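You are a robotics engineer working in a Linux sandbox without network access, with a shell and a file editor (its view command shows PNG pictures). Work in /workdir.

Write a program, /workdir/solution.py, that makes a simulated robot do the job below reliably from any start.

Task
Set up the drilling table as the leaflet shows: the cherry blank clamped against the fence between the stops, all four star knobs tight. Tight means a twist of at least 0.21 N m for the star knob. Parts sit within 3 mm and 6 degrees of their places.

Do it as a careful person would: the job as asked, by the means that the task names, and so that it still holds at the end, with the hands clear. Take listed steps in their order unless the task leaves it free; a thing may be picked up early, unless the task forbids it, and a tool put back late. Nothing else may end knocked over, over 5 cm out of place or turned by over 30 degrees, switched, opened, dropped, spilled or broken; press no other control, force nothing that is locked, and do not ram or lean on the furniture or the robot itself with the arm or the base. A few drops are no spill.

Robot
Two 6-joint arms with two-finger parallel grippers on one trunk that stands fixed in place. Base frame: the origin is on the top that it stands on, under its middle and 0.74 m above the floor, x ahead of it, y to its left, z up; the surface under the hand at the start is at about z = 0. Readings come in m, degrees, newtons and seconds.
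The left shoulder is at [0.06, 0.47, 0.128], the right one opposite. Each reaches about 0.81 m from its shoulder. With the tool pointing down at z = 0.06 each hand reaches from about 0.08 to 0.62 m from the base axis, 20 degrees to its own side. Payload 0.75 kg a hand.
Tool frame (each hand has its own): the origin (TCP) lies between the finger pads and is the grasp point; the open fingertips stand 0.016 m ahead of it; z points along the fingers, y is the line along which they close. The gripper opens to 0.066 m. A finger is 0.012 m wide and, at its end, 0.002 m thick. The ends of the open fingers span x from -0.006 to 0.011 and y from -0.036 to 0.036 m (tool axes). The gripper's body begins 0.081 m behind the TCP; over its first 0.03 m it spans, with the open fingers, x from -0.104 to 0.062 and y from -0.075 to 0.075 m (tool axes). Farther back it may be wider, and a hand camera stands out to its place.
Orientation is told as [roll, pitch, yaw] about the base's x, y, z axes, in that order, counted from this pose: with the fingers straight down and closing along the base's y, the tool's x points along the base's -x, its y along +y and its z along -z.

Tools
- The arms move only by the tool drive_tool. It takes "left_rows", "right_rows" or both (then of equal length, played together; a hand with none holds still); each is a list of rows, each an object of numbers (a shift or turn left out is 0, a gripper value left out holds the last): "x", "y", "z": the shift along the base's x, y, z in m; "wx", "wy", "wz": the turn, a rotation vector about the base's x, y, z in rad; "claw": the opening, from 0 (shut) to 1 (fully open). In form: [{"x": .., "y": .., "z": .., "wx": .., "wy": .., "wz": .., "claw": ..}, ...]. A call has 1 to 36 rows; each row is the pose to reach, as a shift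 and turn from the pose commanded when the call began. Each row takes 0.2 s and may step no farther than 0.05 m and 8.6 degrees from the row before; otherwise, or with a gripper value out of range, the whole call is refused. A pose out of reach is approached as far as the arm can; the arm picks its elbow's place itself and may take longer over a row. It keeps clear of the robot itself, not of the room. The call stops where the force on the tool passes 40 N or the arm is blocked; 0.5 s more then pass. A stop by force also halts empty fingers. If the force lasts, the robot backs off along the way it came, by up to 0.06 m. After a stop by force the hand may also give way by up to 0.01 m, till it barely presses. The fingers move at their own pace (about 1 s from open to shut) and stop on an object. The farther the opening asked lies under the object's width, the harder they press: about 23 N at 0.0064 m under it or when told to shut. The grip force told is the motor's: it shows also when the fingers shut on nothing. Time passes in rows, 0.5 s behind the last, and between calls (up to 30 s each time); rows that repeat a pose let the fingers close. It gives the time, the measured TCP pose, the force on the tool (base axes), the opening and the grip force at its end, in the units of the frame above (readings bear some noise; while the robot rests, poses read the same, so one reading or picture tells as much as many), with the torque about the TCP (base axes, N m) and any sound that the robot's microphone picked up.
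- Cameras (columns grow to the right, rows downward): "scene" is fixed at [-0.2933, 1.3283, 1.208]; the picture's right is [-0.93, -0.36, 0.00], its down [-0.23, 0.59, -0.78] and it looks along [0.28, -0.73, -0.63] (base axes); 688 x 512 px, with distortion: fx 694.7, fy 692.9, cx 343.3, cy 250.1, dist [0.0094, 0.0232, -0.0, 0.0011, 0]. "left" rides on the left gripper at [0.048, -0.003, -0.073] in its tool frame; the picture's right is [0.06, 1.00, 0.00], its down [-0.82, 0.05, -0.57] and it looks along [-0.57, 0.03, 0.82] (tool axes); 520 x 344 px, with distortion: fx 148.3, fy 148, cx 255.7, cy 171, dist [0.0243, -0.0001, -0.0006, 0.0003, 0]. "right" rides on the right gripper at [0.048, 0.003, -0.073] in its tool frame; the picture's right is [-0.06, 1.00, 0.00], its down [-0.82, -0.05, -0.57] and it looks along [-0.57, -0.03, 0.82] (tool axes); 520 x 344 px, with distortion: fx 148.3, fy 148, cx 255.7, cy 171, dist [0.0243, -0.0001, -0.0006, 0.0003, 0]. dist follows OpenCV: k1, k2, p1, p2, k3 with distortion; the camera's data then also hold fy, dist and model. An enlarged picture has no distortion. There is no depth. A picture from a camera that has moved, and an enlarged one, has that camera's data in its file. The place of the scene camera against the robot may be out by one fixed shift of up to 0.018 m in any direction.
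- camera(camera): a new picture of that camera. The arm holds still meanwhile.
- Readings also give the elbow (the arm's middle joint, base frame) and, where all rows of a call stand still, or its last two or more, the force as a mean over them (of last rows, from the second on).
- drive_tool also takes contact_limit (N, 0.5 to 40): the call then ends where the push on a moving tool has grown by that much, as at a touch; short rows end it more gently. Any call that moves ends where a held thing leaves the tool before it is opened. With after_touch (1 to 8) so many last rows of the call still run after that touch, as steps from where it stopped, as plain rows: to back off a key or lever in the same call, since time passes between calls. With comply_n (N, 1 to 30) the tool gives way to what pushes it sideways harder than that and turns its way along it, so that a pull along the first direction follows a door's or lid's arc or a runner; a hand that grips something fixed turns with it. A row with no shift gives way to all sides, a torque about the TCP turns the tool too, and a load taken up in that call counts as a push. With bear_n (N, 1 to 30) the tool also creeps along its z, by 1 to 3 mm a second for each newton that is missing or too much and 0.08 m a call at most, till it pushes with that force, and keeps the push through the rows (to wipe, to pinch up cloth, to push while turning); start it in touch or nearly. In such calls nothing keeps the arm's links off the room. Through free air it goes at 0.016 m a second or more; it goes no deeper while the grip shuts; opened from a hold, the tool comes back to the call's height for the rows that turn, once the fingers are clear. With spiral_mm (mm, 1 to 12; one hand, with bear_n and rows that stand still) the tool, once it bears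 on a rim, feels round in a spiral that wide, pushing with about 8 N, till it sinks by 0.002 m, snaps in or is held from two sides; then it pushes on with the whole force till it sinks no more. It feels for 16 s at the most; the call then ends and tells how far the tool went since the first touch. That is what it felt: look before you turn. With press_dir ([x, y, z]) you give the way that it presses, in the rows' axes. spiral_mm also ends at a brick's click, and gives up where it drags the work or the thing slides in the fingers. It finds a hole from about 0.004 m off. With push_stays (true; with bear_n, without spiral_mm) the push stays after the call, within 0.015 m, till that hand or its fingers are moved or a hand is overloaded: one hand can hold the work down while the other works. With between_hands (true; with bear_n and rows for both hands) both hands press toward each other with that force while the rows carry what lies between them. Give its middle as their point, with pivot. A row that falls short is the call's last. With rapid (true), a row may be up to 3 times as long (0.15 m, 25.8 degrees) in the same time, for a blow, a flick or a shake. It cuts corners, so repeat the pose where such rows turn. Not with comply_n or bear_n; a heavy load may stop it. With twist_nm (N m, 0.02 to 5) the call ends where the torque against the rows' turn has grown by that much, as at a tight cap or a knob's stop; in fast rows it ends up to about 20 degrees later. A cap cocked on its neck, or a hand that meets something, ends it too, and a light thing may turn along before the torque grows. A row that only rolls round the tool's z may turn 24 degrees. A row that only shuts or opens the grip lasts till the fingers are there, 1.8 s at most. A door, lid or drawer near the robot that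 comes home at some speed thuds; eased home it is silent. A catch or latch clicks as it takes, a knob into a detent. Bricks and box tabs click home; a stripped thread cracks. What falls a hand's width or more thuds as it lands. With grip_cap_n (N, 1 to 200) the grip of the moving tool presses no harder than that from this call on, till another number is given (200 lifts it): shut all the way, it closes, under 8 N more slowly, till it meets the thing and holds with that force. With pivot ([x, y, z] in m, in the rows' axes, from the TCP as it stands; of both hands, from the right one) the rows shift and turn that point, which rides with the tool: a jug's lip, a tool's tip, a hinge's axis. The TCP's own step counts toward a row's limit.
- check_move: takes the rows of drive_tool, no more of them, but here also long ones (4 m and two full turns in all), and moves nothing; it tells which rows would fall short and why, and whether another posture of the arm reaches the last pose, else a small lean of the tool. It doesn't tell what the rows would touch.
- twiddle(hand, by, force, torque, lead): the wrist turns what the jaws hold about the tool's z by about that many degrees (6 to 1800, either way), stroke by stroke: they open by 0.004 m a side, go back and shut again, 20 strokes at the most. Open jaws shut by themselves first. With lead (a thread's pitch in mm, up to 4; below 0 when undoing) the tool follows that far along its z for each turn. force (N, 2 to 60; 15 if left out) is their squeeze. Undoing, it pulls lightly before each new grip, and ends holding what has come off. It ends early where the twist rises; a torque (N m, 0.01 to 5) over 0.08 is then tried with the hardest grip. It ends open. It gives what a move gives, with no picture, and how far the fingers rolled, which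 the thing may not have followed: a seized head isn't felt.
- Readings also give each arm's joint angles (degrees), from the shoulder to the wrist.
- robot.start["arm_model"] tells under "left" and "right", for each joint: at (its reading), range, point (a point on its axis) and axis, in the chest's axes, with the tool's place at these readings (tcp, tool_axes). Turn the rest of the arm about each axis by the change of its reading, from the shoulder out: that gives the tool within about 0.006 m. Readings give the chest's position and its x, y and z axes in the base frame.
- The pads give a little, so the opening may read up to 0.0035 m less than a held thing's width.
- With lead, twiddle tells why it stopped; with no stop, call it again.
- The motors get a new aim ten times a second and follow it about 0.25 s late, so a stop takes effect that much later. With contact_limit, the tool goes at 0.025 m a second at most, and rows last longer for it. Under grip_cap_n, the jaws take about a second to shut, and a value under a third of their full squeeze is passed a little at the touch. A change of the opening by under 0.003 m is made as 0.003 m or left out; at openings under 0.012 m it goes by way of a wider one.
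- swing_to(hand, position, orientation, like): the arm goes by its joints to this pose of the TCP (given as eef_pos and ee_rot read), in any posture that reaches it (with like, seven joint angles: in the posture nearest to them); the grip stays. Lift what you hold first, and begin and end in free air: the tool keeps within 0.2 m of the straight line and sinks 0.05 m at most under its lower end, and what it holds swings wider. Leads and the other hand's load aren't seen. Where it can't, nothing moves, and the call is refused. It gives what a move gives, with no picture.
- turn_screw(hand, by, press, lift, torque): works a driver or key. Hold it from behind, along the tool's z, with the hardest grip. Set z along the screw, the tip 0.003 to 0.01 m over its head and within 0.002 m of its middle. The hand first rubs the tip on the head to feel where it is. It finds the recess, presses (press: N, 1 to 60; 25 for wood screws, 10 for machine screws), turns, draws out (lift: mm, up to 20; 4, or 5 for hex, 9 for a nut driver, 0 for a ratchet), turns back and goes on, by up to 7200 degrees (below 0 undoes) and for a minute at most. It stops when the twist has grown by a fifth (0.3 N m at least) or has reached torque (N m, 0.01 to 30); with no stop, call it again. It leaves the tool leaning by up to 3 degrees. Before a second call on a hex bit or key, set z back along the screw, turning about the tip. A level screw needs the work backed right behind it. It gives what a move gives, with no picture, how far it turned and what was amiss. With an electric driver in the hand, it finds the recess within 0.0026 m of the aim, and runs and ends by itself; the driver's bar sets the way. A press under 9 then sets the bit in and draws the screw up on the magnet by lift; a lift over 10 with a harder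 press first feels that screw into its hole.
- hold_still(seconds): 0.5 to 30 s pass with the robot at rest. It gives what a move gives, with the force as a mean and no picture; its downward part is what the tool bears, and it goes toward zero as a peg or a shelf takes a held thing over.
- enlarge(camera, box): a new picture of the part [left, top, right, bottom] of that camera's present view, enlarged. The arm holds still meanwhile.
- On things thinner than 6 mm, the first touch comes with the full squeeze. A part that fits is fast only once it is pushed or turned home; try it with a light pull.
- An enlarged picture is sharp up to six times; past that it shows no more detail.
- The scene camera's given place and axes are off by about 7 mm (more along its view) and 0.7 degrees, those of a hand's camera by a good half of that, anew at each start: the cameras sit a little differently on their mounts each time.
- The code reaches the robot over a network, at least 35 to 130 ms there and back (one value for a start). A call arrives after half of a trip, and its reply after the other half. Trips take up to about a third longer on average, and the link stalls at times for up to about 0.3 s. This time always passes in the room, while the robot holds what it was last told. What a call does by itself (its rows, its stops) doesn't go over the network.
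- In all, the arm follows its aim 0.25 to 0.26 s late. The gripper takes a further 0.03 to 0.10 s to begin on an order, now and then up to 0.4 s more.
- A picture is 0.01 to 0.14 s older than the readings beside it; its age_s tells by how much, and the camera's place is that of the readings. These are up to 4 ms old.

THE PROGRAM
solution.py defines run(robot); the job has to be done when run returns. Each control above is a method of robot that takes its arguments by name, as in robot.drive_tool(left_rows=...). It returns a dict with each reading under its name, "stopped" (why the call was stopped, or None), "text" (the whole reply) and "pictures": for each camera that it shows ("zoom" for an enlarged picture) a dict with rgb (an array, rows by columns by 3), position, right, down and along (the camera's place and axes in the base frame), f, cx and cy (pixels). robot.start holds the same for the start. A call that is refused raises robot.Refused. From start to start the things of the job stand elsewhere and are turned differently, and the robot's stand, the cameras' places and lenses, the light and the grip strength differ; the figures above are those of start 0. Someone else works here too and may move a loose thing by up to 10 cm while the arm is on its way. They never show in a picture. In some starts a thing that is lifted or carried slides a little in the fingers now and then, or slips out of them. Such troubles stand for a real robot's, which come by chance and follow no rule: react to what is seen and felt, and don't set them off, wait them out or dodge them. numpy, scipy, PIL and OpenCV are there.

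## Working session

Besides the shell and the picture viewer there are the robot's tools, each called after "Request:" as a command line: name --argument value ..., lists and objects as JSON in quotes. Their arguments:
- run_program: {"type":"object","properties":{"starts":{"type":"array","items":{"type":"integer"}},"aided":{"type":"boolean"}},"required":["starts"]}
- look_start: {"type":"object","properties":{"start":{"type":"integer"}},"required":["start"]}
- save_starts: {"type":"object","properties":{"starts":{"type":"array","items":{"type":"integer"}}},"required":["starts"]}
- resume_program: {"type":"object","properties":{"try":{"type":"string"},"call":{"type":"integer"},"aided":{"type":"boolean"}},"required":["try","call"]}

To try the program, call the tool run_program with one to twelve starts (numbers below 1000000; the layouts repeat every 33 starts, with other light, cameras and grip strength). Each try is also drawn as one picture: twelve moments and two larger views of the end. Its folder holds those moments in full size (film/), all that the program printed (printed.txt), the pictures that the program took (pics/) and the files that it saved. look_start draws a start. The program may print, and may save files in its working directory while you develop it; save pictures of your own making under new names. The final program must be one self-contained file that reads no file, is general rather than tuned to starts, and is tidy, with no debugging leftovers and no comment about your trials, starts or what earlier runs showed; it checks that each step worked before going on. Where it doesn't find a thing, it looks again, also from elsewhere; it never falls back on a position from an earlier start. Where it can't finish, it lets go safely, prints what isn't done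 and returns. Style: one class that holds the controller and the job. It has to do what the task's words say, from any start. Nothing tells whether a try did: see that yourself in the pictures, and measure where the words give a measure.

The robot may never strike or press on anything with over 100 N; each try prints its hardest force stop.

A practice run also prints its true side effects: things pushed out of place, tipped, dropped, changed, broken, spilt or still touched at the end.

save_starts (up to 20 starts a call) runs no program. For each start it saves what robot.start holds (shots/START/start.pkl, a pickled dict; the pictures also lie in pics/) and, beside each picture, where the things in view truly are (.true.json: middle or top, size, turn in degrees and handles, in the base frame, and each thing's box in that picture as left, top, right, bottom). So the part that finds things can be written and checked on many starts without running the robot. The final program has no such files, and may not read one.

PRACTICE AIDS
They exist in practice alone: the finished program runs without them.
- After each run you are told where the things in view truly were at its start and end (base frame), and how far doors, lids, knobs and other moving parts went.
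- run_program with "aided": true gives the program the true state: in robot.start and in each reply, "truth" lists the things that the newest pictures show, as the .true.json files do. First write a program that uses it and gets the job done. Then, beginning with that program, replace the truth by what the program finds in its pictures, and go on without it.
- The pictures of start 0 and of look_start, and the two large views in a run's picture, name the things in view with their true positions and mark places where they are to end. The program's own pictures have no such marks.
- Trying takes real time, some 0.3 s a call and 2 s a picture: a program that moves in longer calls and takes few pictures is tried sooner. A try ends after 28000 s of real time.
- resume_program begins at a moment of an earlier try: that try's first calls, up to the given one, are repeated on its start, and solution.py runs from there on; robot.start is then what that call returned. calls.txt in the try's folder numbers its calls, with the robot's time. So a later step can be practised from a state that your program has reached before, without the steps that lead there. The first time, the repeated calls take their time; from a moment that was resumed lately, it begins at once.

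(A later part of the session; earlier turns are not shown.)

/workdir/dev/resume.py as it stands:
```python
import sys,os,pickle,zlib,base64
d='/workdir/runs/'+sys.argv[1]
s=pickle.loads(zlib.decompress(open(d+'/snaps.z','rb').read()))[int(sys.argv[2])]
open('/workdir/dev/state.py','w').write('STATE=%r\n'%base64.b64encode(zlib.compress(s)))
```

```bash
cd /workdir; ls; ls dev src; wc -l src/*.py; cat mk.sh
```

```text
__pycache__
dev
mk.sh
pics
runs
shots
solution.py
src
start0
v
dev:
a1.py
a2.py
base.py
c1.pkl
c1.py
c2.py
c3.py
c4.py
c5.pkl
c5.py
c6.py
c7.py
cov.py
d1.py
d2.py
e1.py
e2.py
e3.py
e4.py
e5.py
e6.py
ed.py
f1.py
f2.py
fake.py
geo.py
harness.py
k1.py
k10.py
k11.py
k12.py
k13.py
k14.py
k15.py
k2.py
k3.py
k4.py
k5.py
k6.py
k7.py
k8.py
k9.py
kin.py
lib.py
mont.py
new.py
old_head.py
old_vision.py
pl.sh
plot.py
replay.py
resume.py
s1.py
s2.py
s3.pkl
s3.py
s4.py
s5.py
s6.py
s7.py
s8.py
s9.py
src_030
st.py
state.py
sum.sh
t1.py
tr.sh
trace.py
u.py
x1.py
x10.py
x2.py
x3.py
x4.py
x5.py
x6.py
x7.py
x8.py
x9.py

src:
00_head.py
10_models.py
20_vision.py
25_spot.py
30_arm.py
40_job.py
50_pick.py
60_knob.py
  123 src/00_head.py
  202 src/10_models.py
  229 src/20_vision.py
  121 src/25_spot.py
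  209 src/30_arm.py
  347 src/40_job.py
  266 src/50_pick.py
  214 src/60_knob.py
 1711 total
#!/bin/sh
cd /workdir
if [ -n "$2" ]; then python3 dev/resume.py $2 $3; S=dev/state.py; fi
if [ -n "$1" ]; then cat src/*.py dev/harness.py dev/trace.py $S dev/$1.py > solution.py; else cat src/*.py > solution.py; fi; python3 -m py_compile solution.py
```

```bash
cd /workdir; cat src/00_head.py src/10_models.py
```

```text
"""Sets up the drilling table: insert, fence, knobs, stops, blank, risers, hold-down arms, knobs.

Every part is found, and every fit is aimed, by matching the edges of a small model of it to
the pictures of the hand cameras. The table serves as the target on which the arms calibrate
themselves. Poses are 4 x 4 matrices; lengths are in metres, except in the models' drawings.
"""
from itertools import product

import cv2
import numpy as np
from scipy.linalg import block_diag
from scipy.ndimage import gaussian_filter1d
from scipy.spatial import ConvexHull
from scipy.spatial.transform import Rotation

X, Y, Z = np.eye(3)
DEG = np.pi / 180
MM = 1e-3
DOWN = np.diag([-1.0, 1.0, -1.0, 1.0])      # the tool with its fingers straight down


class Record:
    """A bundle of named values."""

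    def __init__(self, **values):
        vars(self).update(values)


# ---------------------------------------------------------------- poses

def shift(x=0.0, y=0.0, z=0.0):
    pose = np.eye(4)
    pose[:3, 3] = x, y, z
    return pose


def turn(axis, angle, about=(0.0, 0.0, 0.0)):
    pose = np.eye(4)
    pose[:3, :3] = cv2.Rodrigues(np.asarray(axis, float) * angle)[0]
    pose[:3, 3] = about - pose[:3, :3] @ about
    return pose


def flat(x, y, yaw=0.0, z=0.0):
    return shift(x, y, z) @ turn(Z, yaw)


def tool_pose(place, yaw, tilt=0.0):
    """The tool with its camera facing along yaw and its fingers tilted that way."""
    return shift(*place) @ turn(Z, yaw) @ turn(Y, -tilt) @ DOWN


def inverse(pose):
    back = np.eye(4)
    back[:3, :3] = pose[:3, :3].T
    back[:3, 3] = -pose[:3, :3].T @ pose[:3, 3]
    return back


def carry(pose, points):
    return np.asarray(points) @ pose[:3, :3].T + pose[:3, 3]


def from_vector(vector):
    """The pose of a shift and a rotation vector."""
    return shift(*vector[:3]) @ turn(vector[3:], 1.0)


def to_vector(pose):
    return gap(np.eye(4), pose)


def gap(start, goal):
    """Shift and rotation vector, in base axes, that lead from one pose to another."""
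    return np.concatenate([goal[:3, 3] - start[:3, 3], cv2.Rodrigues(goal[:3, :3] @ start[:3, :3].T)[0].ravel()])


def moved(pose, step):
    """The pose after a shift and a turn about its own origin, both in base axes."""
    result = turn(step[3:], 1.0) @ pose
    result[:3, 3] = pose[:3, 3] + step[:3]
    return result


def line(start, goal, stride):
    """Poses along the straight way from one pose to another, without the first."""
    step = gap(start, goal)
    count = int(max(norm(step[:3]) / stride, norm(step[3:]) / (6 * DEG))) + 1
    return [moved(start, share * step) for share in np.linspace(0, 1, count + 1)[1:]]


def raised(pose, height):
    return shift(z=height) @ pose


def slid(pose, x, y, yaw=0.0):
    """The pose after a level shift and a turn about the vertical through its own origin."""
    return moved(pose, np.array([x, y, 0, 0, 0, yaw]))


def heading(pose):
    return np.arctan2(pose[1, 0] - pose[0, 1], pose[0, 0] + pose[1, 1])


def lean(pose):
    return np.arccos(np.clip(pose[2, 2], -1, 1))


def wrap(angle, period=2 * np.pi):
    return (angle + period / 2) % period - period / 2


def unit(vectors):
    return vectors / np.maximum(np.linalg.norm(vectors, axis=-1, keepdims=True), 1e-12)


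def norm(vector):
    return float(np.linalg.norm(vector))


def doubt_of(shifts, turns):
    """The covariance of a pose from its spread in millimetres and in degrees."""
    return np.diag(np.square(np.r_[np.broadcast_to(shifts, 3) * MM, np.broadcast_to(turns, 3) * DEG]))


# ---------------------------------------------------------------- models, drawn in millimetres

EDGE_STEP = 1.0 * MM
# Red, green, blue, and how far the brightness may be off (as a logarithm).
BENCH, BLACK, HOLE, MASK = (112, 112, 112, 0.45), (28, 28, 28, 0.4), (14, 10, 8, 0.3), (20, 20, 20, 9.0)
BEIGE, POCKET, BLUE = (200, 192, 165, 0.1), (110, 105, 90, 1.0), (35, 90, 175, 0.7)
MAPLE, CHERRY, WALNUT = (235, 195, 140, 0.1), (190, 126, 86, 0.15), (122, 85, 68, 0.15)
FIBRE, RED, GREY = (145, 106, 72, 0.15), (190, 55, 42, 0.15), (70, 70, 72, 0.6)
STEEL, BRASS, PAPER = (140, 140, 140, 0.8), (95, 75, 30, 0.7), (225, 218, 212, 0.3)

TOP, TRACK, REAR, FRONT, PIN = 30, 70, 70, -45, 135.5     # table top, tracks, studs, fence pins
REAR_TIP, FRONT_TIP = 88.2, 78.4                          # tips of the studs


def solid(corners, colour):
    corners = np.asarray(corners, float) * MM
    middle = (corners.min(0) + corners.max(0)) / 2
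    return Record(planes=np.unique(ConvexHull(corners).equations.round(9), axis=0), corners=corners,
                  middle=middle, radius=np.linalg.norm(corners - middle, axis=1).max(), colour=colour)


def both(half, middle=0.0):
    return middle - half, middle + half


def box(xs, ys, zs, colour):
    return solid([(x, y, z) for x in xs for y in ys for z in zs], colour)


def circle(x, y, z, radius, count=24):
    angles = np.arange(count) * 2 * np.pi / count
    return np.c_[x + radius * np.cos(angles), y + radius * np.sin(angles), np.full(count, z)]


def rod(x, y, radius, zs, colour):
    return solid(np.vstack([circle(x, y, z, radius, 12) for z in zs]), colour)


def loop(corners):
    corners = np.asarray(corners, float)
    return list(zip(corners, np.roll(corners, -1, 0)))


def mirrored(half):
    return list(half) + [(-a, b) for a, b in half[::-1]]


def extruded(profile, axis, ends):
    """The edges of a profile that is drawn out along an axis."""
    first, last = (np.insert(np.asarray(profile, float), axis, end, 1) for end in ends)
    return loop(first) + loop(last) + list(zip(first, last))


def make_model(solids, lines=(), rods=(), holes=(), mass=0.0, top=0.0, grips=(), topples=(), **traits):
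    """Convex solids, points along their edges, and the ways in which the thing can lie.

    Rods and holes stand upright. topples lists, from the best to the worst, the other ways to lie: the axis and
    the angle that the thing is tipped by, and the grips that it then offers. A grip is the fingers' heading, the
    width between them, their tips' x from the thing's middle and their height, and any extra effort.
    """
    lines, solids = list(lines), list(solids)
    for x, y, radius, low, high in rods:
        solids.append(solid(np.vstack([circle(x, y, low, radius, 12), circle(x, y, high - 1.2, radius, 12),
                                       circle(x, y, high, radius - 0.9, 12)]), STEEL))
    for x, y, radius, low, high in holes:
        solids.append(rod(x, y, radius, (low - 0.02, high + 0.02), HOLE))
        lines += loop(circle(x, y, low, radius)) + loop(circle(x, y, high, radius))
    points, tangents = [np.empty((0, 3))], [np.empty((0, 3))]
    for start, end in np.array(lines, float) * MM:
        count = max(1, round(norm(end - start) / EDGE_STEP))
        points.append(start + ((np.arange(count) + 0.5) / count)[:, None] * (end - start))
        tangents.append(np.tile(unit(end - start), (count, 1)))
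    corners = np.vstack([piece.corners for piece in solids])
    middle = (corners.min(0) + corners.max(0)) / 2
    lyings = [Record(pose=shift(*-middle[:2]), top=top, grips=grips)]
    for axis, angle, *offered in topples:
        pose = turn(axis, angle * DEG) @ shift(*-middle)
        heights = carry(pose, corners)[:, 2]
        lyings.append(Record(pose=raised(pose, -heights.min()), top=np.ptp(heights) / MM, grips=offered))
    return Record(solids=solids, points=np.vstack(points), tangents=np.vstack(tangents), rods=np.array(rods) * MM,
                  corners=corners, middle=middle, radius=np.linalg.norm(corners - middle, axis=1).max(),
                  mass=mass, top=top, lyings=lyings, **traits)


def table_model():
    xs, pocket, recess, inner, floor = both(110), both(28.7, 20), both(14.2, 20), TRACK - 10.5, TOP - 18
    half = [(28.7, 28.7), (14.2, 28.7), (14.2, 46.1)]
    cross = [(20 + x, y) for x, y in mirrored(half) + [(-x, -y) for x, y in mirrored(half)]]
    solids = [box(xs, both(170), (0, floor), POCKET), box((xs[0], pocket[0]), both(inner), (0, TOP), BEIGE),
              box((pocket[1], xs[1]), both(inner), (0, TOP), BEIGE)]
    lines = loop([(x, y, TOP) for x, y in mirrored([(109.8, -170), (109.8, 170)])])
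    lines += loop([(x, y, TOP) for x, y in cross]) + loop([(x, y, floor) for x, y in cross])
    rods = []
    for side in (-1, 1):
        y, notch = side * TRACK, (side * 28.7, side * 46.1)
        solids += [box(xs, (side * (TRACK + 10.5), side * 170), (0, TOP), BEIGE),
                   box(pocket, (notch[1], side * inner), (0, TOP), BEIGE),
                   box((pocket[0], recess[0]), notch, (0, TOP), BEIGE), box((recess[1], pocket[1]), notch, (0, TOP), BEIGE),
                   box(xs, both(10.5, y), (0, TOP - 5.7), BEIGE), box(xs, both(10.5, y), (TOP - 5.7, TOP - 5.5), BLUE)]
        for edge in (-1, 1):
            solids.append(box(xs, (y + edge * 5, y + edge * 10.5), (TOP - 5.5, TOP), BLUE))
            lines.append([(x, y + edge * 10.5, TOP) for x in xs])
        for x, tip in ((REAR, REAR_TIP), (FRONT, FRONT_TIP)):
            rods.append((x, y, 3.9, TOP - 5.5, tip))
            lines += loop(circle(x, y, tip, 3.0, 16))
    return make_model(solids, lines, rods, name="drilling table", symmetry=1, colour=BLUE, top=TOP)


def block_model(name, half_x, half_y, height, colour, **traits):
    return make_model([box(both(half_x), both(half_y), (0, height), colour)],
                      extruded(mirrored([(half_x, -half_y), (half_x, half_y)]), 2, (0, height)),
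                      name=name, colour=colour, top=height, **traits)


def fence_model():
    xs = both(20)
    solids = [box(xs, both(165), (10, 45), MAPLE)] + [box(xs, (side * 15, side * 165), (0, 10), MAPLE) for side in (-1, 1)]
    return make_model(solids, extruded(mirrored([(15, 10), (15, 0), (165, 0), (165, 45)]), 0, xs),
                      rods=[(0, y, 3.9, 45, 57) for y in both(PIN)], holes=[(0, y, 4.8, 0, 45) for y in both(TRACK)],
                      name="maple fence", symmetry=2, colour=MAPLE, top=45, mass=0.4, grips=[(90, 40, 0, 22)],
                      topples=[(Y, 32), (Y, 90, (90, 35, -1, 24))])


def stop_model():
    ys = both(15)
    solids = [box(both(38), ys, (45, 58), RED)] + [box((side * 20.8, side * 38), ys, (0, 45), RED) for side in (-1, 1)]
    return make_model(solids, extruded(mirrored([(20.8, 45), (20.8, 0), (38, 0), (38, 58)]), 1, ys),
                      holes=[(0, 0, 4.8, 45, 58)], name="stop block", symmetry=2, colour=RED, top=58, grips=[(0, 30, 0, 48)],
                      topples=[(Y, 90), (X, 90, (0, 58, 29, 9), (0, 58, -29, 9)), (X, 180, (0, 30, 29, 34))])


def riser_model():
    xs = both(20)
    solids = [box(xs, both(19), (5, 24), WALNUT), box(xs, both(4.55), (0, 5), WALNUT)]
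    solids += [box(xs, (side * 11.4, side * 19), (24, 30), WALNUT) for side in (-1, 1)]
    profile = mirrored([(4.55, 0), (4.55, 5), (19, 5), (19, 30), (11.4, 30), (11.4, 24)])
    return make_model(solids, extruded(profile, 0, xs), holes=[(0, 0, 4.65, 0, 24)], name="walnut riser", symmetry=2,
                      colour=WALNUT, top=30, grips=[(0, 38, 0, 11), (90, 40, 0, 11)],
                      topples=[(Y, 90), (X, 90), (X, 180, (0, 38, 0, 6), (90, 40, 0, 6))])


def clamp_model():
    body, nose = [(-20, 0), (50.3, 0), (50.3, 16), (-20, 16)], [(50.3, 0), (74, 0), (74, 6.3), (50.3, 15.8)]
    solids = [solid([(x, y, z) for x, z in profile for y in both(half)], BLUE) for profile, half in ((body, 11), (nose, 10.3))]
    return make_model(solids, extruded(body, 1, both(11)) + extruded(nose, 1, both(10.3)), holes=[(0, 0, 5.0, 0, 16)],
                      name="hold-down arm", symmetry=1, colour=BLUE, top=16, grips=[(0, 22, 6, 4), (180, 22, 6, 4)],
                      topples=[(Y, -90), (X, 90, (0, 16, 0, 6), (180, 16, 0, 6)), (X, -90, (0, 16, 0, 6), (180, 16, 0, 6)),
                               (X, 180, (0, 22, 0, 3), (180, 22, 0, 3))])


def knob_model():
    star = circle(0, 0, 0, 1, 36)[:, :2] * np.tile([19, 17.8, 15.35, 14.35, 15.35, 17.8], 6)[:, None]
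    lobes = [solid([(x, y, z) for x, y in [(0, 0), *np.roll(star, 3 - 6 * lobe, 0)[:7]] for z in (9.2, 21.2)], GREY)
             for lobe in range(6)]
    lines = loop([(x, y, 21.2) for x, y in star]) + loop([(x, y, 9.2) for x, y in star]) + loop(circle(0, 0, 0, 10.3))
    return make_model(lobes + [rod(0, 0, 10.3, (0, 9.2), BRASS)], lines, holes=[(0, 0, 4.8, 0, 21.2)], name="star knob",
                      symmetry=6, colour=GREY, top=21.2, grips=[(30, 32, 0, 6), (0, 38, 0, 6, 3)],
                      topples=[(X, 54), (X, 90), (X, 180, (90, 38, 0, 2))])


def leaflet_model():
    profile = [(0, 0), (193, 0), (147, 265)]
    return make_model([solid([(x, y, z) for x, z in profile for y in both(210)], PAPER)],
                      loop([(0, -210, 0), (0, 210, 0), (147, 210, 265), (147, -210, 265)]), name="leaflet")


def stand_model():
    """The robot's mast and the pedestals of its arms."""
    solids = [rod(0, 0, 52, (0, 35), MASK), rod(0, 0, 34, (35, 100), MASK), rod(0, 0, 22, (100, 500), MASK)]
    for y in both(470):
        solids += [rod(60, y, 105, (0, 8), BENCH), rod(60, y, 62, (0, 140), MASK)]
    return make_model(solids)


def finger_model(opening, margin=0.0):
    """Both fingers in the tool's frame; with a margin, as a mask that also covers their roots."""
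    solids, lines = [], []
    for side in (-1, 1):
        def place(x, y, z):
            return np.array([x, side * (opening / MM / 2 + y), z])
        near, near_out, far = place(7.7, 0, 16.1), place(7.7, 2.1, 16.1), place(-2.2, 0, 16.1)
        back, shoulder = place(-26.3, 6.6, -52), place(18.1, 24.9, -36)
        corners = [near, near_out, far, place(-2.2, 2.1, 16.1), back, place(-26.3, 24.9, -52), shoulder, place(18.1, 5, -36)]
        if margin:
            root = [place(x, y, z) for x, z in ((18, -31), (28, -42), (28, -60), (-27, -52), (0, -80), (-27, -80)) for y in (4, 36)]
            solids += [solid([corner + way * margin for corner in piece for way in (X, -X, Y, -Y, Z)], MASK)
                       for piece in (corners, root)]
        else:
            solids.append(solid(corners, BLACK))
            lines += [(near, far), (far, far + 0.7 * (back - far)), (near_out, near_out + 0.6 * (shoulder - near_out))]
    return make_model(solids, lines)


TABLE, FENCE, STOP, RISER = table_model(), fence_model(), stop_model(), riser_model()
CLAMP, KNOB = clamp_model(), knob_model()
INSERT = block_model("backer insert", 27.9, 27.9, 17.8, FIBRE, symmetry=4, grips=[(0, 56, 0, 5)], topples=[(X, 90)])
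BLANK = block_model("cherry blank", 27.4, 119.5, 19, CHERRY, symmetry=2, mass=0.14, grips=[(90, 55, 0, 5)],
                    topples=[(Y, 50), (Y, 90, (90, 19, 0, 38))])
RACK, LEAFLET, STAND = block_model("rack", 70, 28, 11.5, FIBRE, symmetry=2), leaflet_model(), stand_model()
KIT = ((FENCE, 1), (BLANK, 1), (RACK, 1), (STOP, 2), (CLAMP, 2), (INSERT, 1), (RISER, 2), (KNOB, 4))
```

```bash
cd /workdir; cat src/20_vision.py
```

```text
# ---------------------------------------------------------------- matching models to pictures

CHANNELS = np.array([[1 / 3, 1 / 3, 1 / 3], [0.7, 0.0, -0.7], [0.4, -0.8, 0.4]], np.float32)


def make_view(picture, pose, balance=1.0):
    """A picture without distortion, as brightness and two colour channels, with its camera's pose."""
    rgb, f = np.ascontiguousarray(picture["rgb"]), picture["f"]
    centre, valid = np.array([picture["cx"], picture["cy"]], float), np.ones(rgb.shape[:2], np.uint8)
    if "dist" in picture:
        lens = np.array([[f, 0, centre[0]], [0, picture["fy"], centre[1]], [0, 0, 1]])
        ideal = np.array([[f, 0, centre[0]], [0, f, centre[1]], [0, 0, 1]])
        maps = cv2.initUndistortRectifyMap(lens, np.asarray(picture["dist"], float), None, ideal,
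                                           rgb.shape[1::-1], cv2.CV_32FC1)
        rgb = cv2.remap(rgb, *maps, cv2.INTER_CUBIC, borderMode=cv2.BORDER_REPLICATE)
        valid = cv2.remap(valid, *maps, cv2.INTER_NEAREST)
    rgb = (rgb * balance).astype(np.float32)
    return Record(rgb=rgb, image=rgb @ CHANNELS.T, f=f, centre=centre, size=np.array(rgb.shape[1::-1]),
                  valid=cv2.erode(valid, np.ones((9, 9), np.uint8), borderValue=0) > 0, pose=pose,
                  reach=9.0, masks=[])


def project(view, points):
    """Pixels and depths of points."""
    local = carry(inverse(view.pose), points)
    depth = np.maximum(local[..., 2], 5 * MM)
    return view.f * local[..., :2] / depth[..., None] + view.centre, local[..., 2]


def rays(view, pixels):
    local = np.concatenate([(pixels - view.centre) / view.f, np.ones_like(pixels[..., :1])], -1)
    return unit(local @ view.pose[:3, :3].T)


def inside(view, pixels):
    index = np.clip(pixels, 0, view.size - 1).astype(int)
    return view.valid[index[..., 1], index[..., 0]]


def sample(image, pixels):
    """Interpolated values at a rows x columns x 2 array of pixels."""
    return cv2.remap(image, pixels.astype(np.float32), None, cv2.INTER_LINEAR, borderMode=cv2.BORDER_REPLICATE)


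def cast(bodies, origin, directions):
    """What rays meet first: distance, expected colour, doubt in its brightness, and which body."""
    count = len(directions)
    distance, owner = np.full(count, np.inf), np.full(count, -1)
    colour, doubt = np.tile(np.array(BENCH[:3], float), (count, 1)), np.full(count, BENCH[3])
    normal = np.tile(Z, (count, 1))
    for number, (model, pose) in enumerate(bodies):
        start, ways = carry(inverse(pose), origin), directions @ pose[:3, :3]
        offset = model.middle - start
        if not np.any(offset @ offset - (ways @ offset) ** 2 < model.radius ** 2):
            continue
        for piece in model.solids:
            offset = piece.middle - start
            near = np.flatnonzero(offset @ offset - (ways @ offset) ** 2 < piece.radius ** 2)
            if not len(near):
                continue
            rate = ways[near] @ piece.planes[:, :3].T
            reach = -(piece.planes[:, :3] @ start + piece.planes[:, 3]) / np.where(rate == 0, 1e-12, rate)
            entries = np.where(rate < 0, reach, -np.inf)
            entry = entries.max(1)
            hit = (entry < np.where(rate >= 0, reach, np.inf).min(1)) & (entry > 0) & (entry < distance[near])
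            near = near[hit]
            distance[near], owner[near] = entry[hit], number
            colour[near], doubt[near] = piece.colour[:3], piece.colour[3]
            normal[near] = piece.planes[entries[hit].argmax(1), :3] @ pose[:3, :3].T
    upward = np.clip(normal[:, 2], 0, 1)
    return Record(distance=distance, owner=owner, normal=normal, doubt=doubt + 0.3 * (1 - upward),
                  colour=colour * (0.45 + 0.55 * upward)[:, None])


def clearance(points, bodies):
    """How far the nearest of these points lies from the bodies, up to 3 cm; below zero inside one."""
    least = 30 * MM
    for model, pose in bodies:
        local = carry(inverse(pose), points)
        if np.linalg.norm(local - model.middle, axis=1).min() < model.radius + least:
            for piece in model.solids:
                least = min(least, (local @ piece.planes[:, :3].T + piece.planes[:, 3]).max(1).min())
    return least


def tint(colour):
    """Colour without brightness."""
    channels = (np.asarray(colour, float) + 6) @ CHANNELS.T
    return channels[..., 1:] / channels[..., :1]


def visible_edges(view, bodies, others=(), spacing=4.0):
    """The edge points of bodies that the view shows, with the contrast to expect across each."""
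    eye = view.pose[:3, 3]
    points, tangents, steps = [], [], []
    for model, pose in bodies:
        own, along = model.points, model.tangents
        local = carry(inverse(pose), eye)
        for x, y, radius, low, high in model.rods:
            side = unit(np.cross(Z, local - (x, y, 0))) * radius
            line = np.array([[x, y, z] for z in np.arange(low + EDGE_STEP / 2, high - 2 * MM, EDGE_STEP)])
            own = np.vstack([own, line + side, line - side])
            along = np.vstack([along, np.tile(Z, (2 * len(line), 1))])
        points.append(carry(pose, own))
        tangents.append(along @ pose[:3, :3].T)
        steps.append(np.arange(len(own)))
    points, tangents, steps = np.vstack(points), np.vstack(tangents), np.concatenate(steps)
    pixels, depth = project(view, points)
    run = project(view, points + EDGE_STEP * tangents)[0] - pixels
    length = np.maximum(np.linalg.norm(run, axis=1), 1e-6)
    keep = (depth > 0.02) & inside(view, pixels) & (steps * 0.618034 % 1 < length / spacing)
    points, pixels, run = points[keep], pixels[keep], unit(run[keep])
    normals = np.c_[-run[:, 1], run[:, 0]]
    everything = list(bodies) + list(others) + view.masks
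    reach = np.linalg.norm(points - eye, axis=1)
    seen = cast(everything, eye, unit(points - eye)).distance > reach - 0.8 * MM
    points, pixels, normals = points[seen], pixels[seen], normals[seen]
    ahead, behind = (cast(everything, eye, rays(view, pixels + side * normals)) for side in (1.5, -1.5))
    change = (ahead.colour - behind.colour) @ CHANNELS.T
    hue = tint(ahead.colour) - tint(behind.colour)
    ratio = np.abs(np.log(ahead.colour.mean(1) / behind.colour.mean(1)))
    sure = ratio > np.hypot(ahead.doubt, behind.doubt)
    coloured = np.linalg.norm(hue, axis=1) > 0.22
    contrast = np.where(coloured[:, None], np.c_[np.zeros(len(hue)), unit(hue)], X)
    contrast = unit(np.where(sure[:, None], unit(change) + 0.7 * coloured[:, None] * contrast, contrast))
    real = (ratio > 0.02) | coloured | (np.sum(ahead.normal * behind.normal, 1) < 0.95)
    real &= np.maximum(ahead.doubt, behind.doubt) < MASK[3]
    return Record(points=points[real], pixels=pixels[real], normals=normals[real], contrast=contrast[real],
                  signed=(sure | coloured)[real])


def pixel_rates(view, points, normals, frame):
    """How fast edge points cross their edges in the picture as the frame shifts and turns."""
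    local = carry(inverse(view.pose), points)
    across = np.c_[normals, -np.sum(normals * local[:, :2], 1) / local[:, 2]] * (view.f / local[:, 2:])
    across = across @ view.pose[:3, :3].T @ frame[:3, :3]
    return np.c_[across, np.cross(carry(inverse(frame), points), across)]


def edge_peaks(view, edges, reach):
    """Places and strengths (0 to 1) of the contrast steps on a line across each edge point."""
    offsets = np.arange(-reach - 2, reach + 3.0)
    lines = edges.pixels[:, None] + offsets[:, None] * edges.normals[:, None]
    along = (edges.normals[:, ::-1] * (1, -1))[:, None]
    profile = sum(sample(view.image, lines + side * along) for side in (-2, -1, 0, 1, 2)) / 5
    slope = np.einsum("nkc,nc->nk", gaussian_filter1d(profile, 0.9, axis=1, order=1), edges.contrast)
    slope = np.where(edges.signed[:, None], slope, np.abs(slope))
    before, here, after = slope[:, :-2], slope[:, 1:-1], slope[:, 2:]
    peak = (here > before) & (here >= after) & (here > 1.0)
    places = offsets[1:-1] + np.where(peak, 0.5 * (before - after) / np.minimum(before - 2 * here + after, -1e-6), 0)
    return places, np.where(peak, here ** 2 / (here ** 2 + 3.0 ** 2), 0.0)


def refine(views, bodies, frame, doubt, others=(), start=np.eye(4), reaches=(8, 4, 3)):
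    """Moves rigidly joined bodies onto their edges in the views.

    doubt is the covariance of their place, along and about the axes of frame. The result holds the
    move, the share of their edges that was found, and the doubt that remains.
    """
    total, prior = to_vector(inverse(frame) @ start @ frame), np.linalg.inv(doubt)
    result = Record(move=start, share=0.0, count=0, doubt=doubt)
    for reach in reaches:
        found = []
        for view in views:
            edges = visible_edges(view, [(model, result.move @ pose) for model, pose in bodies], others)
            if len(edges.points) >= 8:
                found.append((pixel_rates(view, edges.points, edges.normals, result.move @ frame),
                              *edge_peaks(view, edges, reach)))
        if not found:
            return Record(move=start, share=0.0, count=0, doubt=doubt)
        rates, places, strengths = map(np.concatenate, zip(*found))
        rows, step = np.arange(len(places)), np.zeros(6)
        noise = 0.5 ** 2 * max(len(rows) / 25, 1)
        for width in np.geomspace(reach / 1.5, 0.8, 8):
            votes = strengths * np.exp(-0.5 * ((places - (rates @ step)[:, None]) / width) ** 2)
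            best = votes.argmax(1)
            weights = votes[rows, best] / noise
            information = rates.T @ (weights[:, None] * rates) + prior
            step = np.linalg.solve(information, rates.T @ (weights * places[rows, best]) - prior @ total)
        total = to_vector(from_vector(total) @ from_vector(step))
        result = Record(move=frame @ from_vector(total) @ inverse(frame), share=float(votes[rows, best].mean()),
                        count=len(rows), doubt=np.linalg.inv(information))
    return result


def edge_scores(view, edges, pixels, blur):
    """How well the edges, drawn at each of many sets of pixels, lie on contrast in the view."""
    smooth = cv2.GaussianBlur(view.image, (0, 0), blur)
    across, down = (np.einsum("hnc,nc->hn", sample(cv2.Sobel(smooth, cv2.CV_32F, *way, scale=blur / 8), pixels), edges.contrast)
                    for way in ((1, 0), (0, 1)))
    slope = across * edges.normals[:, 0] + down * edges.normals[:, 1]
    stray = np.abs(across * edges.normals[:, 1] - down * edges.normals[:, 0])
    slope = np.maximum(np.where(edges.signed, slope, np.abs(slope)) - stray, 0)
    return np.mean(inside(view, pixels) * slope ** 2 / (slope ** 2 + 4.0 ** 2), 1)


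def search(view, bodies, frame, doubt, others=(), keep=3):
    """The best few of many trial moves, drawn from the doubt and then from around the best."""
    edges = visible_edges(view, bodies, others)
    if len(edges.points) < 12:
        return []
    chosen = slice(None, None, len(edges.points) // 140 + 1)
    edges = Record(**{name: value[chosen] for name, value in vars(edges).items()})
    local = carry(inverse(frame), edges.points)
    spread = np.random.default_rng(0).standard_normal((1500, 6)) @ np.linalg.cholesky(doubt).T
    steps = 1.2 * spread
    for blur, narrowing in ((4.0, 0.35), (2.0, 0.0)):
        points = local @ Rotation.from_rotvec(steps[:, 3:]).as_matrix().transpose(0, 2, 1) + steps[:, None, :3]
        pixels = project(view, carry(frame, points))[0]
        scores, found = edge_scores(view, edges, pixels, blur), []
        while len(found) < (2 * keep if narrowing else keep) and (not found or scores.max() > 0):
            found.append(scores.argmax())
            scores[np.linalg.norm(pixels - pixels[found[-1]], axis=2).mean(1) < 1.5 * blur] = 0
        steps = np.resize(steps[found], spread.shape) + narrowing * spread
    return [frame @ from_vector(step) @ inverse(frame) for step in steps[:len(found)]]


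def match(views, bodies, frame, doubt, others=(), enough=0.8):
    """The best fit of the bodies within the doubt; the first view is the widest."""
    def merit(other):
        step = to_vector(inverse(frame) @ other.move @ frame)
        return other.share * min(other.count / max(fit.count, 30), 1) - 0.008 * step @ np.linalg.solve(doubt, step)

    fit = refine(views[:1], bodies, frame, doubt, others)
    if fit.share < enough:
        fit = max([fit] + [refine(views[:1], bodies, frame, doubt, others, start, (5, 3))
                           for start in search(views[0], bodies, frame, doubt, others)], key=merit)
    return refine(views, bodies, frame, doubt, others, fit.move) if len(views) > 1 else fit
```

```bash
cd /workdir; cat src/25_spot.py src/30_arm.py
```

```text
# ---------------------------------------------------------------- finding things on the bench

CELL = 2.5 * MM
GROUND = np.stack(np.meshgrid(np.arange(-0.22, 0.8, CELL), np.arange(-0.76, 0.76, CELL), [0.0], indexing="ij"), -1)[:, :, 0]


def hide(view, bodies):
    """Notes how far the view reaches before it meets these bodies."""
    pixels = np.stack(np.meshgrid(*(np.arange(2.0, side, 4) for side in view.size)), -1)
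    reach = cast(bodies, view.pose[:3, 3], rays(view, pixels).reshape(-1, 3)).distance.reshape(pixels.shape[:2])
    view.reach = np.minimum(view.reach, reach.clip(0, 9)).astype(np.float32)


def seen_from_above(view, places):
    """The colours of these places in the view, and how well it shows each of them (0 to 1)."""
    pixels, depth = project(view, places)
    offsets = view.pose[:3, 3] - places
    distance = np.linalg.norm(offsets, axis=2)
    free = sample(cv2.erode(view.reach, None), pixels / 4 - 0.5) > distance - 4 * MM
    steep = offsets[..., 2] / distance
    return sample(view.rgb, pixels), ((depth > 0) & inside(view, pixels) & free & (steep > 0.55)) * steep ** 12


def likeness(colour, colours):
    """How much each cell has this colour's hue, from 0 to 1."""
    tints = (tint(colours) @ (1, 1j)) / (tint(colour[:3]) @ (1, 1j))
    leeway = np.interp(colours.max(2), (200, 245), (7 * DEG, 30 * DEG))
    return np.exp(-0.5 * (np.angle(tints) / leeway) ** 2) * np.clip(np.abs(tints) * 3 - 0.7, 0, 1)


def knob_likeness(colours, level):
    """A knob is as grey as the bench, so a level one is known by its dark hole, and a tilted one by shade and brass."""
    light = np.log(np.maximum(colours.mean(2), 0) + 5)
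    if level:
        return np.clip((cv2.erode(light, cv2.circle(np.zeros((9, 9), np.uint8), (4, 4), 4, 1)) - light) / 0.6, 0, 1)
    around = cv2.morphologyEx(light, cv2.MORPH_CLOSE, np.ones((21, 21), np.uint8))
    return np.maximum(np.clip((around - light) / 0.5 - 0.4, 0, 1), likeness(BRASS, colours))


def footprint(model, pose):
    """The cells that show the model's colour from above, and those of a band around them."""
    reach = int(model.radius / CELL) + 8
    free = np.ones((2 * reach + 1, 2 * reach + 1), np.uint8)
    for piece in model.solids:
        if piece.colour is model.colour:
            cells = np.round(carry(pose, piece.corners)[:, 1::-1] / CELL + reach).astype(np.int32)
            cv2.fillConvexPoly(free, cv2.convexHull(cells), 0)
    outside = cv2.distanceTransform(free, cv2.DIST_L2, 3) * CELL
    top = outside == 0
    if model is KNOB and abs(pose[2, 2]) > 0.9:
        top = np.hypot(*np.indices(free.shape) - reach) * CELL < 4 * MM
    return [(mask / mask.sum()).astype(np.float32) for mask in (top, np.abs(outside - 8.5 * MM) < 5 * MM)]


def stands_free(model, pose, others):
    core = [model.middle + way * 8 * MM for way in (X, -X, Y, -Y)] + [model.solids[0].middle]
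    return clearance(carry(pose, core), others) > 0


def spot(views, model, lying, ground, others, keep):
    """Where patches of the model's colour and outline lie on free ground, as (score, pose) pairs."""
    level = abs(lying.pose[2, 2]) > 0.9
    like, weight = np.zeros((2, *ground.shape[:2]), np.float32)
    for view in views:
        middle = ((view.pose[:2, 3] - ground[0, 0, :2]) / CELL).astype(int)
        window = tuple(slice(max(cell - 150, 0), cell + 150) for cell in middle)
        colours, shown = seen_from_above(view, ground[window] + lying.top * MM * Z)
        if shown.any():
            like[window] += shown * (knob_likeness(colours, level) if model is KNOB else likeness(model.colour, colours))
            weight[window] += shown
    layers = like / np.maximum(weight, 1e-9), (weight > 0).astype(np.float32)
    period = 2 * np.pi / (max(model.symmetry, 2) if level else 1)
    yaws = [0.0] if model is KNOB else np.arange(0, period, min(15 * DEG, 12 * MM / model.radius))
    poses, scores = [turn(Z, yaw) @ lying.pose for yaw in yaws], []
    for pose in poses:
        on_top, top_shown, on_band, band_shown = (cv2.filter2D(layer, -1, cells, borderType=cv2.BORDER_CONSTANT)
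                                                  for cells in footprint(model, pose) for layer in layers)
        scores.append((on_top / np.maximum(top_shown, 0.4) - on_band / np.maximum(band_shown, 0.4)) * top_shown.clip(0) ** 0.5)
    scores, best = np.max(scores, 0), np.argmax(scores, 0)
    found = []
    while len(found) < keep and scores.max() > (0.12 if model is KNOB and level else 0.3):
        cell = np.unravel_index(scores.argmax(), scores.shape)
        pose = shift(*ground[cell]) @ poses[best[cell]]
        free = stands_free(model, pose, others)
        if free:
            found.append((float(scores[cell]), pose))
        scores[np.linalg.norm(ground - ground[cell], axis=2) < (max(25 * MM, 0.8 * model.radius) if free else 10 * MM)] = 0
    return found


def toppled(pose):
    return lean(pose) > 28 * DEG


def ways_to_lie(model, pose):
    """The poses that share this one's outline but differ in their edges."""
    middle = carry(pose, model.middle)
    if model is RISER and not toppled(pose):     # it may rest on its tongue alone, or on an edge as well
        upright = [flat(*middle[:2], heading(pose) + yaw, pose[2, 3]) for yaw in (0, np.pi / 2)]
        return [pose] + [each @ turn(X, tilt * DEG, model.middle) for each in upright for tilt in (0, -20, 20)]
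    step = 45 if model is KNOB else 90 if model is RISER else 180
    span = 180 if model.symmetry > 1 and abs(pose[2, 2]) > 0.9 else 360
    return [turn(Z, yaw * DEG, middle) @ pose for yaw in range(0, span, step)]


def identify(views, model, pose, doubt, others):
    """The way of lying that fits the views best, as a fit that also holds the pose."""
    fits = []
    for each in ways_to_lie(model, pose):
        fits.append(match(views, [(model, each)], shift(*carry(each, model.middle)), doubt, others))
        fits[-1].pose = fits[-1].move @ each
    return max(fits, key=lambda fit: fit.share)


def best_views(views, model, pose):
    """The views in the order of how much they show of a thing, and from how near."""
    corners = carry(pose, model.corners[::len(model.corners) // 40 + 1])[None]
    corners[..., 2] = corners[..., 2].max()
    return sorted(views, key=lambda view: -np.mean(seen_from_above(view, corners)[1] ** 0.1))


# ---------------------------------------------------------------- the arms

MOVING = [0, 1, 3, 4, 5, 6]     # the third of the seven listed joints is fixed
HAND_LENGTH, LONGEST = 0.2, 0.599
FULL_OPENING = 0.066
KNOB_OPENING = 0.05
PITCH, THREAD = 1.25 * MM, 7 * MM     # the studs' pitch, and how far a knob travels on its thread
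TIGHT = 0.3                           # N m, with a margin over the 0.21 that is asked for
SAFE_HEIGHT = 0.112             # above the highest thing on the table
POSTS = np.array([[0.0, 0.0], [0.06, 0.47], [0.06, -0.47]])     # the robot's mast and the pedestals of its arms
PAD = np.array([2.7, 0.0, 16.0]) * MM     # the middle of the fingertips, in the tool's frame


def read_pose(readings, hand):
    pose = shift(*readings[hand + "_eef_pos"])
    pose[:3, :3] = Rotation.from_euler("xyz", readings[hand + "_ee_rot"], degrees=True).as_matrix()
    return pose @ DOWN


def camera_pose(picture):
    pose = shift(*picture["position"])
    pose[:3, :3] = Rotation.from_matrix(np.c_[picture["right"], picture["down"], picture["along"]]).as_matrix()
    return pose


def make_arm(start, hand):
    """An arm's geometry and state.

    errors holds the offsets of its joints, of its camera and of its base, which calibration finds;
    command holds the joint angles that it was last told, as far as its moves have shown them.
    """
    model, chest = start["arm_model"][hand], np.array(start["chest position"])
    tool = shift(*(model["tcp"] + chest))
    tool[:3, :3] = Rotation.from_matrix(np.transpose(model["tool_axes"])).as_matrix()
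    points, zero = np.array(model["point"])[MOVING] + chest, np.radians(model["at"])[MOVING]
    doubt = block_diag(doubt_of(1.5 * DEG / MM, (4, 3, 2)), doubt_of(0.5, 0.3), doubt_of((25, 25, 4), (0.5, 0.5, 4)))
    return Record(name=hand, side=np.sign(points[1, 1]), shoulder=points[1], points=points, zero=zero, tool=tool,
                  axes=unit(np.array(model["axis"])[MOVING]), limits=np.radians(model["range"])[MOVING],
                  mount=inverse(read_pose(start, hand)) @ camera_pose(start["pictures"][hand]),
                  errors=np.zeros(18), doubt=doubt, trim=np.zeros(6), balance=np.ones(3),
                  joints=zero, command=zero, moves=0, opening=FULL_OPENING, held=None, grip=None)


def forward(arm, joints):
    """The tool's pose as it reads at these joint angles, and its rates of shift and turn with each."""
    pose, axes, points = np.eye(4), [], []
    for axis, point, angle in zip(arm.axes, arm.points, joints - arm.zero):
        axes.append(pose[:3, :3] @ axis)
        points.append(carry(pose, point))
        pose = pose @ turn(axis, angle, point)
    pose = pose @ arm.tool
    return pose, np.hstack([np.cross(axes, pose[:3, 3] - points), axes]).T


def backward(arm, pose, joints=None):
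    """The joint angles at which the tool reads this pose, or None."""
    wrist = carry(pose, -HAND_LENGTH * Z) - arm.shoulder
    if joints is None:
        joints, now = arm.zero.copy(), arm.points[4] - arm.shoulder
        joints[0] += arm.axes[0, 2] * wrap(np.arctan2(wrist[1], wrist[0]) - np.arctan2(now[1], now[0]))
        joints[5] += np.sign(arm.axes[5, 2]) * heading(pose @ inverse(forward(arm, joints)[0]))
        joints[5] = wrap(joints[5])
    for _ in range(20):
        reached, rates = forward(arm, joints)
        miss = gap(reached, pose)
        if norm(miss) < 3e-5:
            return joints
        step = np.linalg.solve(rates.T @ rates + 1e-7 * np.eye(6), rates.T @ miss)
        joints = joints + step / max(1.0, np.abs(step).max() / 0.5)
        joints[2] = max(joints[2], 13 * DEG)
    return None


def true_pose(arm, joints):
    """Where the tool truly is at these joint angles, as far as calibration knows."""
    return moved(from_vector(arm.errors[12:]) @ forward(arm, joints + arm.errors[:6])[0], arm.trim)


def joints_for(arm, pose, near=None):
    """The joint angles that truly put the tool at this pose, or None."""
    pose = inverse(from_vector(arm.errors[12:])) @ moved(pose, -arm.trim)
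    if norm(carry(pose, -HAND_LENGTH * Z) - arm.shoulder) > LONGEST + 5 * MM:
        return None
    joints = backward(arm, pose, None if near is None else near + arm.errors[:6])
    return None if joints is None else joints - arm.errors[:6]


def error_rates(arm):
    """How the tool's pose, as its camera sees it, changes with the arm's errors (in the tool's axes)."""
    pose, rates = forward(arm, arm.joints + arm.errors[:6])
    lever = np.block([[np.eye(3), np.cross(np.eye(3), pose[:3, 3]).T], [np.zeros((3, 3)), np.eye(3)]])
    axes = block_diag(pose[:3, :3].T, pose[:3, :3].T)
    return np.hstack([axes @ rates, np.eye(6), axes @ lever])


def play(arm, joints):
    """The middle and the half width of the slack within which friction holds each joint behind its command."""
    axis, outward = arm.axes[1], np.cross(arm.axes[1], Z)
    upper = turn(axis, joints[1] - arm.zero[1], arm.shoulder)
    elbow = carry(upper, arm.points[2])
    wrist = carry(upper @ turn(axis, joints[2] - arm.zero[2], arm.points[2]), arm.points[4])
    hand = forward(arm, np.r_[arm.zero[0], joints[1:]])[0][:3, 2] * HAND_LENGTH
    upper_arm, forearm, hand = np.array([elbow - arm.shoulder, wrist - elbow, hand]) @ outward
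    load = (arm.held.model.mass if arm.held else 0) * np.array([0, upper_arm + forearm + hand, forearm + hand, 0, hand, 0])
    sag = np.array([0, 3.2 * upper_arm + 2.7 * forearm + 0.6 * hand, 1.45 * forearm + 0.6 * hand, 0, 1.3 * hand, 0])
    half = np.array([0.14, 0.35 + 1.67 * abs(upper_arm + forearm), 0.39, 0.10, 0.14, 0.16])
    return -(sag + 2.4 * load) * DEG, (half + np.abs(load) * (0, 1.7, 0.7, 0, 0.5, 0)) * DEG


def lead(arm, path):
    """The commands that take the joints through a list of angles, each ahead by what its friction holds back.

    They end in the middle of the slack, where the arm rests without creeping.
    """
    commands, anchor, ways = [], arm.joints, np.zeros(6)
    for joints in path:
        middle, half = play(arm, joints)
        moving = np.abs(joints - anchor) > 0.04 * DEG
        ways, anchor = np.where(moving, np.sign(joints - anchor), ways), np.where(moving, joints, anchor)
        if not commands:
            commands.append(arm.joints + middle + 0.8 * ways * half)
        commands.append(joints + middle + ways * half)
    return commands + commands[-1:] * 4 + [path[-1] + middle]


def rows_for(arm, commands, opening):
    """These joint angles as the rows of a move."""
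    start = forward(arm, arm.command)[0]
    claw = {} if opening is None else {"claw": float(np.clip(opening / FULL_OPENING, 0, 1))}
    steps = [gap(start, forward(arm, command)[0]).tolist() for command in commands]
    return {arm.name + "_rows": [dict(zip(("x", "y", "z", "wx", "wy", "wz"), step), **claw) for step in steps]}


def path_through(arm, poses, joints):
    """The joint angles for poses that lie close together, beginning near these; None if one is out of reach."""
    path = []
    for pose in poses:
        joints = joints_for(arm, pose, joints)
        if joints is None:
            return None
        path.append(joints)
    return path


def stretch(arm, pose):
    """How far the wrist lies from the shoulder at this pose of the tool."""
    return norm(carry(inverse(from_vector(arm.errors[12:])) @ pose, -HAND_LENGTH * Z) - arm.shoulder)


def hand_points(opening, grip=None, model=None):
    """Points all over the gripper, and over what it holds, in the tool's frame."""
    points = [(x, y, z) for x in np.linspace(-104, 62, 7) for y in np.linspace(-75, 75, 6) for z in (-81, -130)]
    for up in (0, 5, 11, 18, 26, 36, 46, 58, 75):
        for x in np.linspace(-2.2 - 0.355 * up, 7.7 + 0.2 * up, 3 + up // 15):
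            for y in (0.1 * up, 2.1 + 0.44 * up):
                points += [(x, side * (opening / MM / 2 + y), 16.1 - up) for side in (-1, 1)]
    points = np.array(points) * MM
    return np.vstack([points, carry(grip, model.points[::12])]) if model else points


def aloft(arm, pose, points, retreat=0.0):
    """The pose, raised till these points clear all low things, and drawn back into the arm's reach."""
    pose = raised(pose, max(SAFE_HEIGHT - carry(pose, points)[:, 2].min(), 0))
    outward = (carry(pose, -HAND_LENGTH * Z) - arm.shoulder) * (1, 1, 0)
    pose = shift(*-unit(outward) * np.clip(norm(outward) - 0.3, 0, retreat)) @ pose
    while stretch(arm, pose) > LONGEST - 6 * MM:
        pose = shift(*-unit(outward) * 2 * MM) @ pose
    return pose


def grips(model):
    """The ways to hold a part: the tool's pose in the part's frame, and the width between the fingers."""
    for yaw, width, x, tip, *extra in model.grips:
        depth, opening = (model.top - tip) / 2 * MM, KNOB_OPENING if model is KNOB else min((width + 14) * MM, FULL_OPENING)
        for tilt in np.arange(-48, 49, 6) * DEG:
            tool = tool_pose((x * MM, 0, tip * MM + depth), yaw * DEG, tilt) @ shift(*(depth * Z - PAD))
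            yield Record(tool=tool, width=width * MM, opening=opening, cost=sum(extra), lift=(22 + model.top - tip) * MM)


def alike(model, pose):
    """The poses in which a part looks just the same."""
    return [pose @ turn(Z, 2 * np.pi * step / model.symmetry) for step in range(model.symmetry)]


def withdrawn(pose, distance):
    """The tool moved up by this much along the faces that it grips; beside one of the robot's posts, along its fingers."""
    if np.linalg.norm(POSTS - pose[:2, 3], axis=1).min() < 0.16:
        return pose @ shift(z=distance / min(pose[2, 2], -0.5))
    return shift(*unit(Z - pose[2, 1] * pose[:3, 1]) * distance) @ pose


def effort(arm, pose, rise, points, others):
    """How awkward it is to have the tool at this pose, and so much above it; infinite where it cannot be."""
    slant, far = np.arccos(np.clip(-pose[2, 2], -1, 1)), max(stretch(arm, pose), stretch(arm, withdrawn(pose, rise)))
    if slant > 58 * DEG or far > LONGEST - 6 * MM:
        return np.inf
    links = np.linspace(arm.shoulder, carry(pose, -HAND_LENGTH * Z), 20)
    points, beside_mast = carry(pose, points), np.linalg.norm(links[:, :2], axis=1).min()
    room = min(clearance(points, others), points[:, 2].min() + 2 * MM, (beside_mast - 0.07) / 6)
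    joints = joints_for(arm, pose) if room > -3 * MM else None
    if joints is None:
        return np.inf
    spare = np.min([joints - arm.limits[:, 0], arm.limits[:, 1] - joints])
    if spare < 4 * DEG:
        return np.inf
    return (slant / (10 * DEG) + abs(joints[5]) / (120 * DEG) + max(1 - spare / (20 * DEG), 0)
            + (max(far - 0.54, 0) / 0.018) ** 2 + (max(6 * MM - room, 0) / (2.5 * MM)) ** 2)
```

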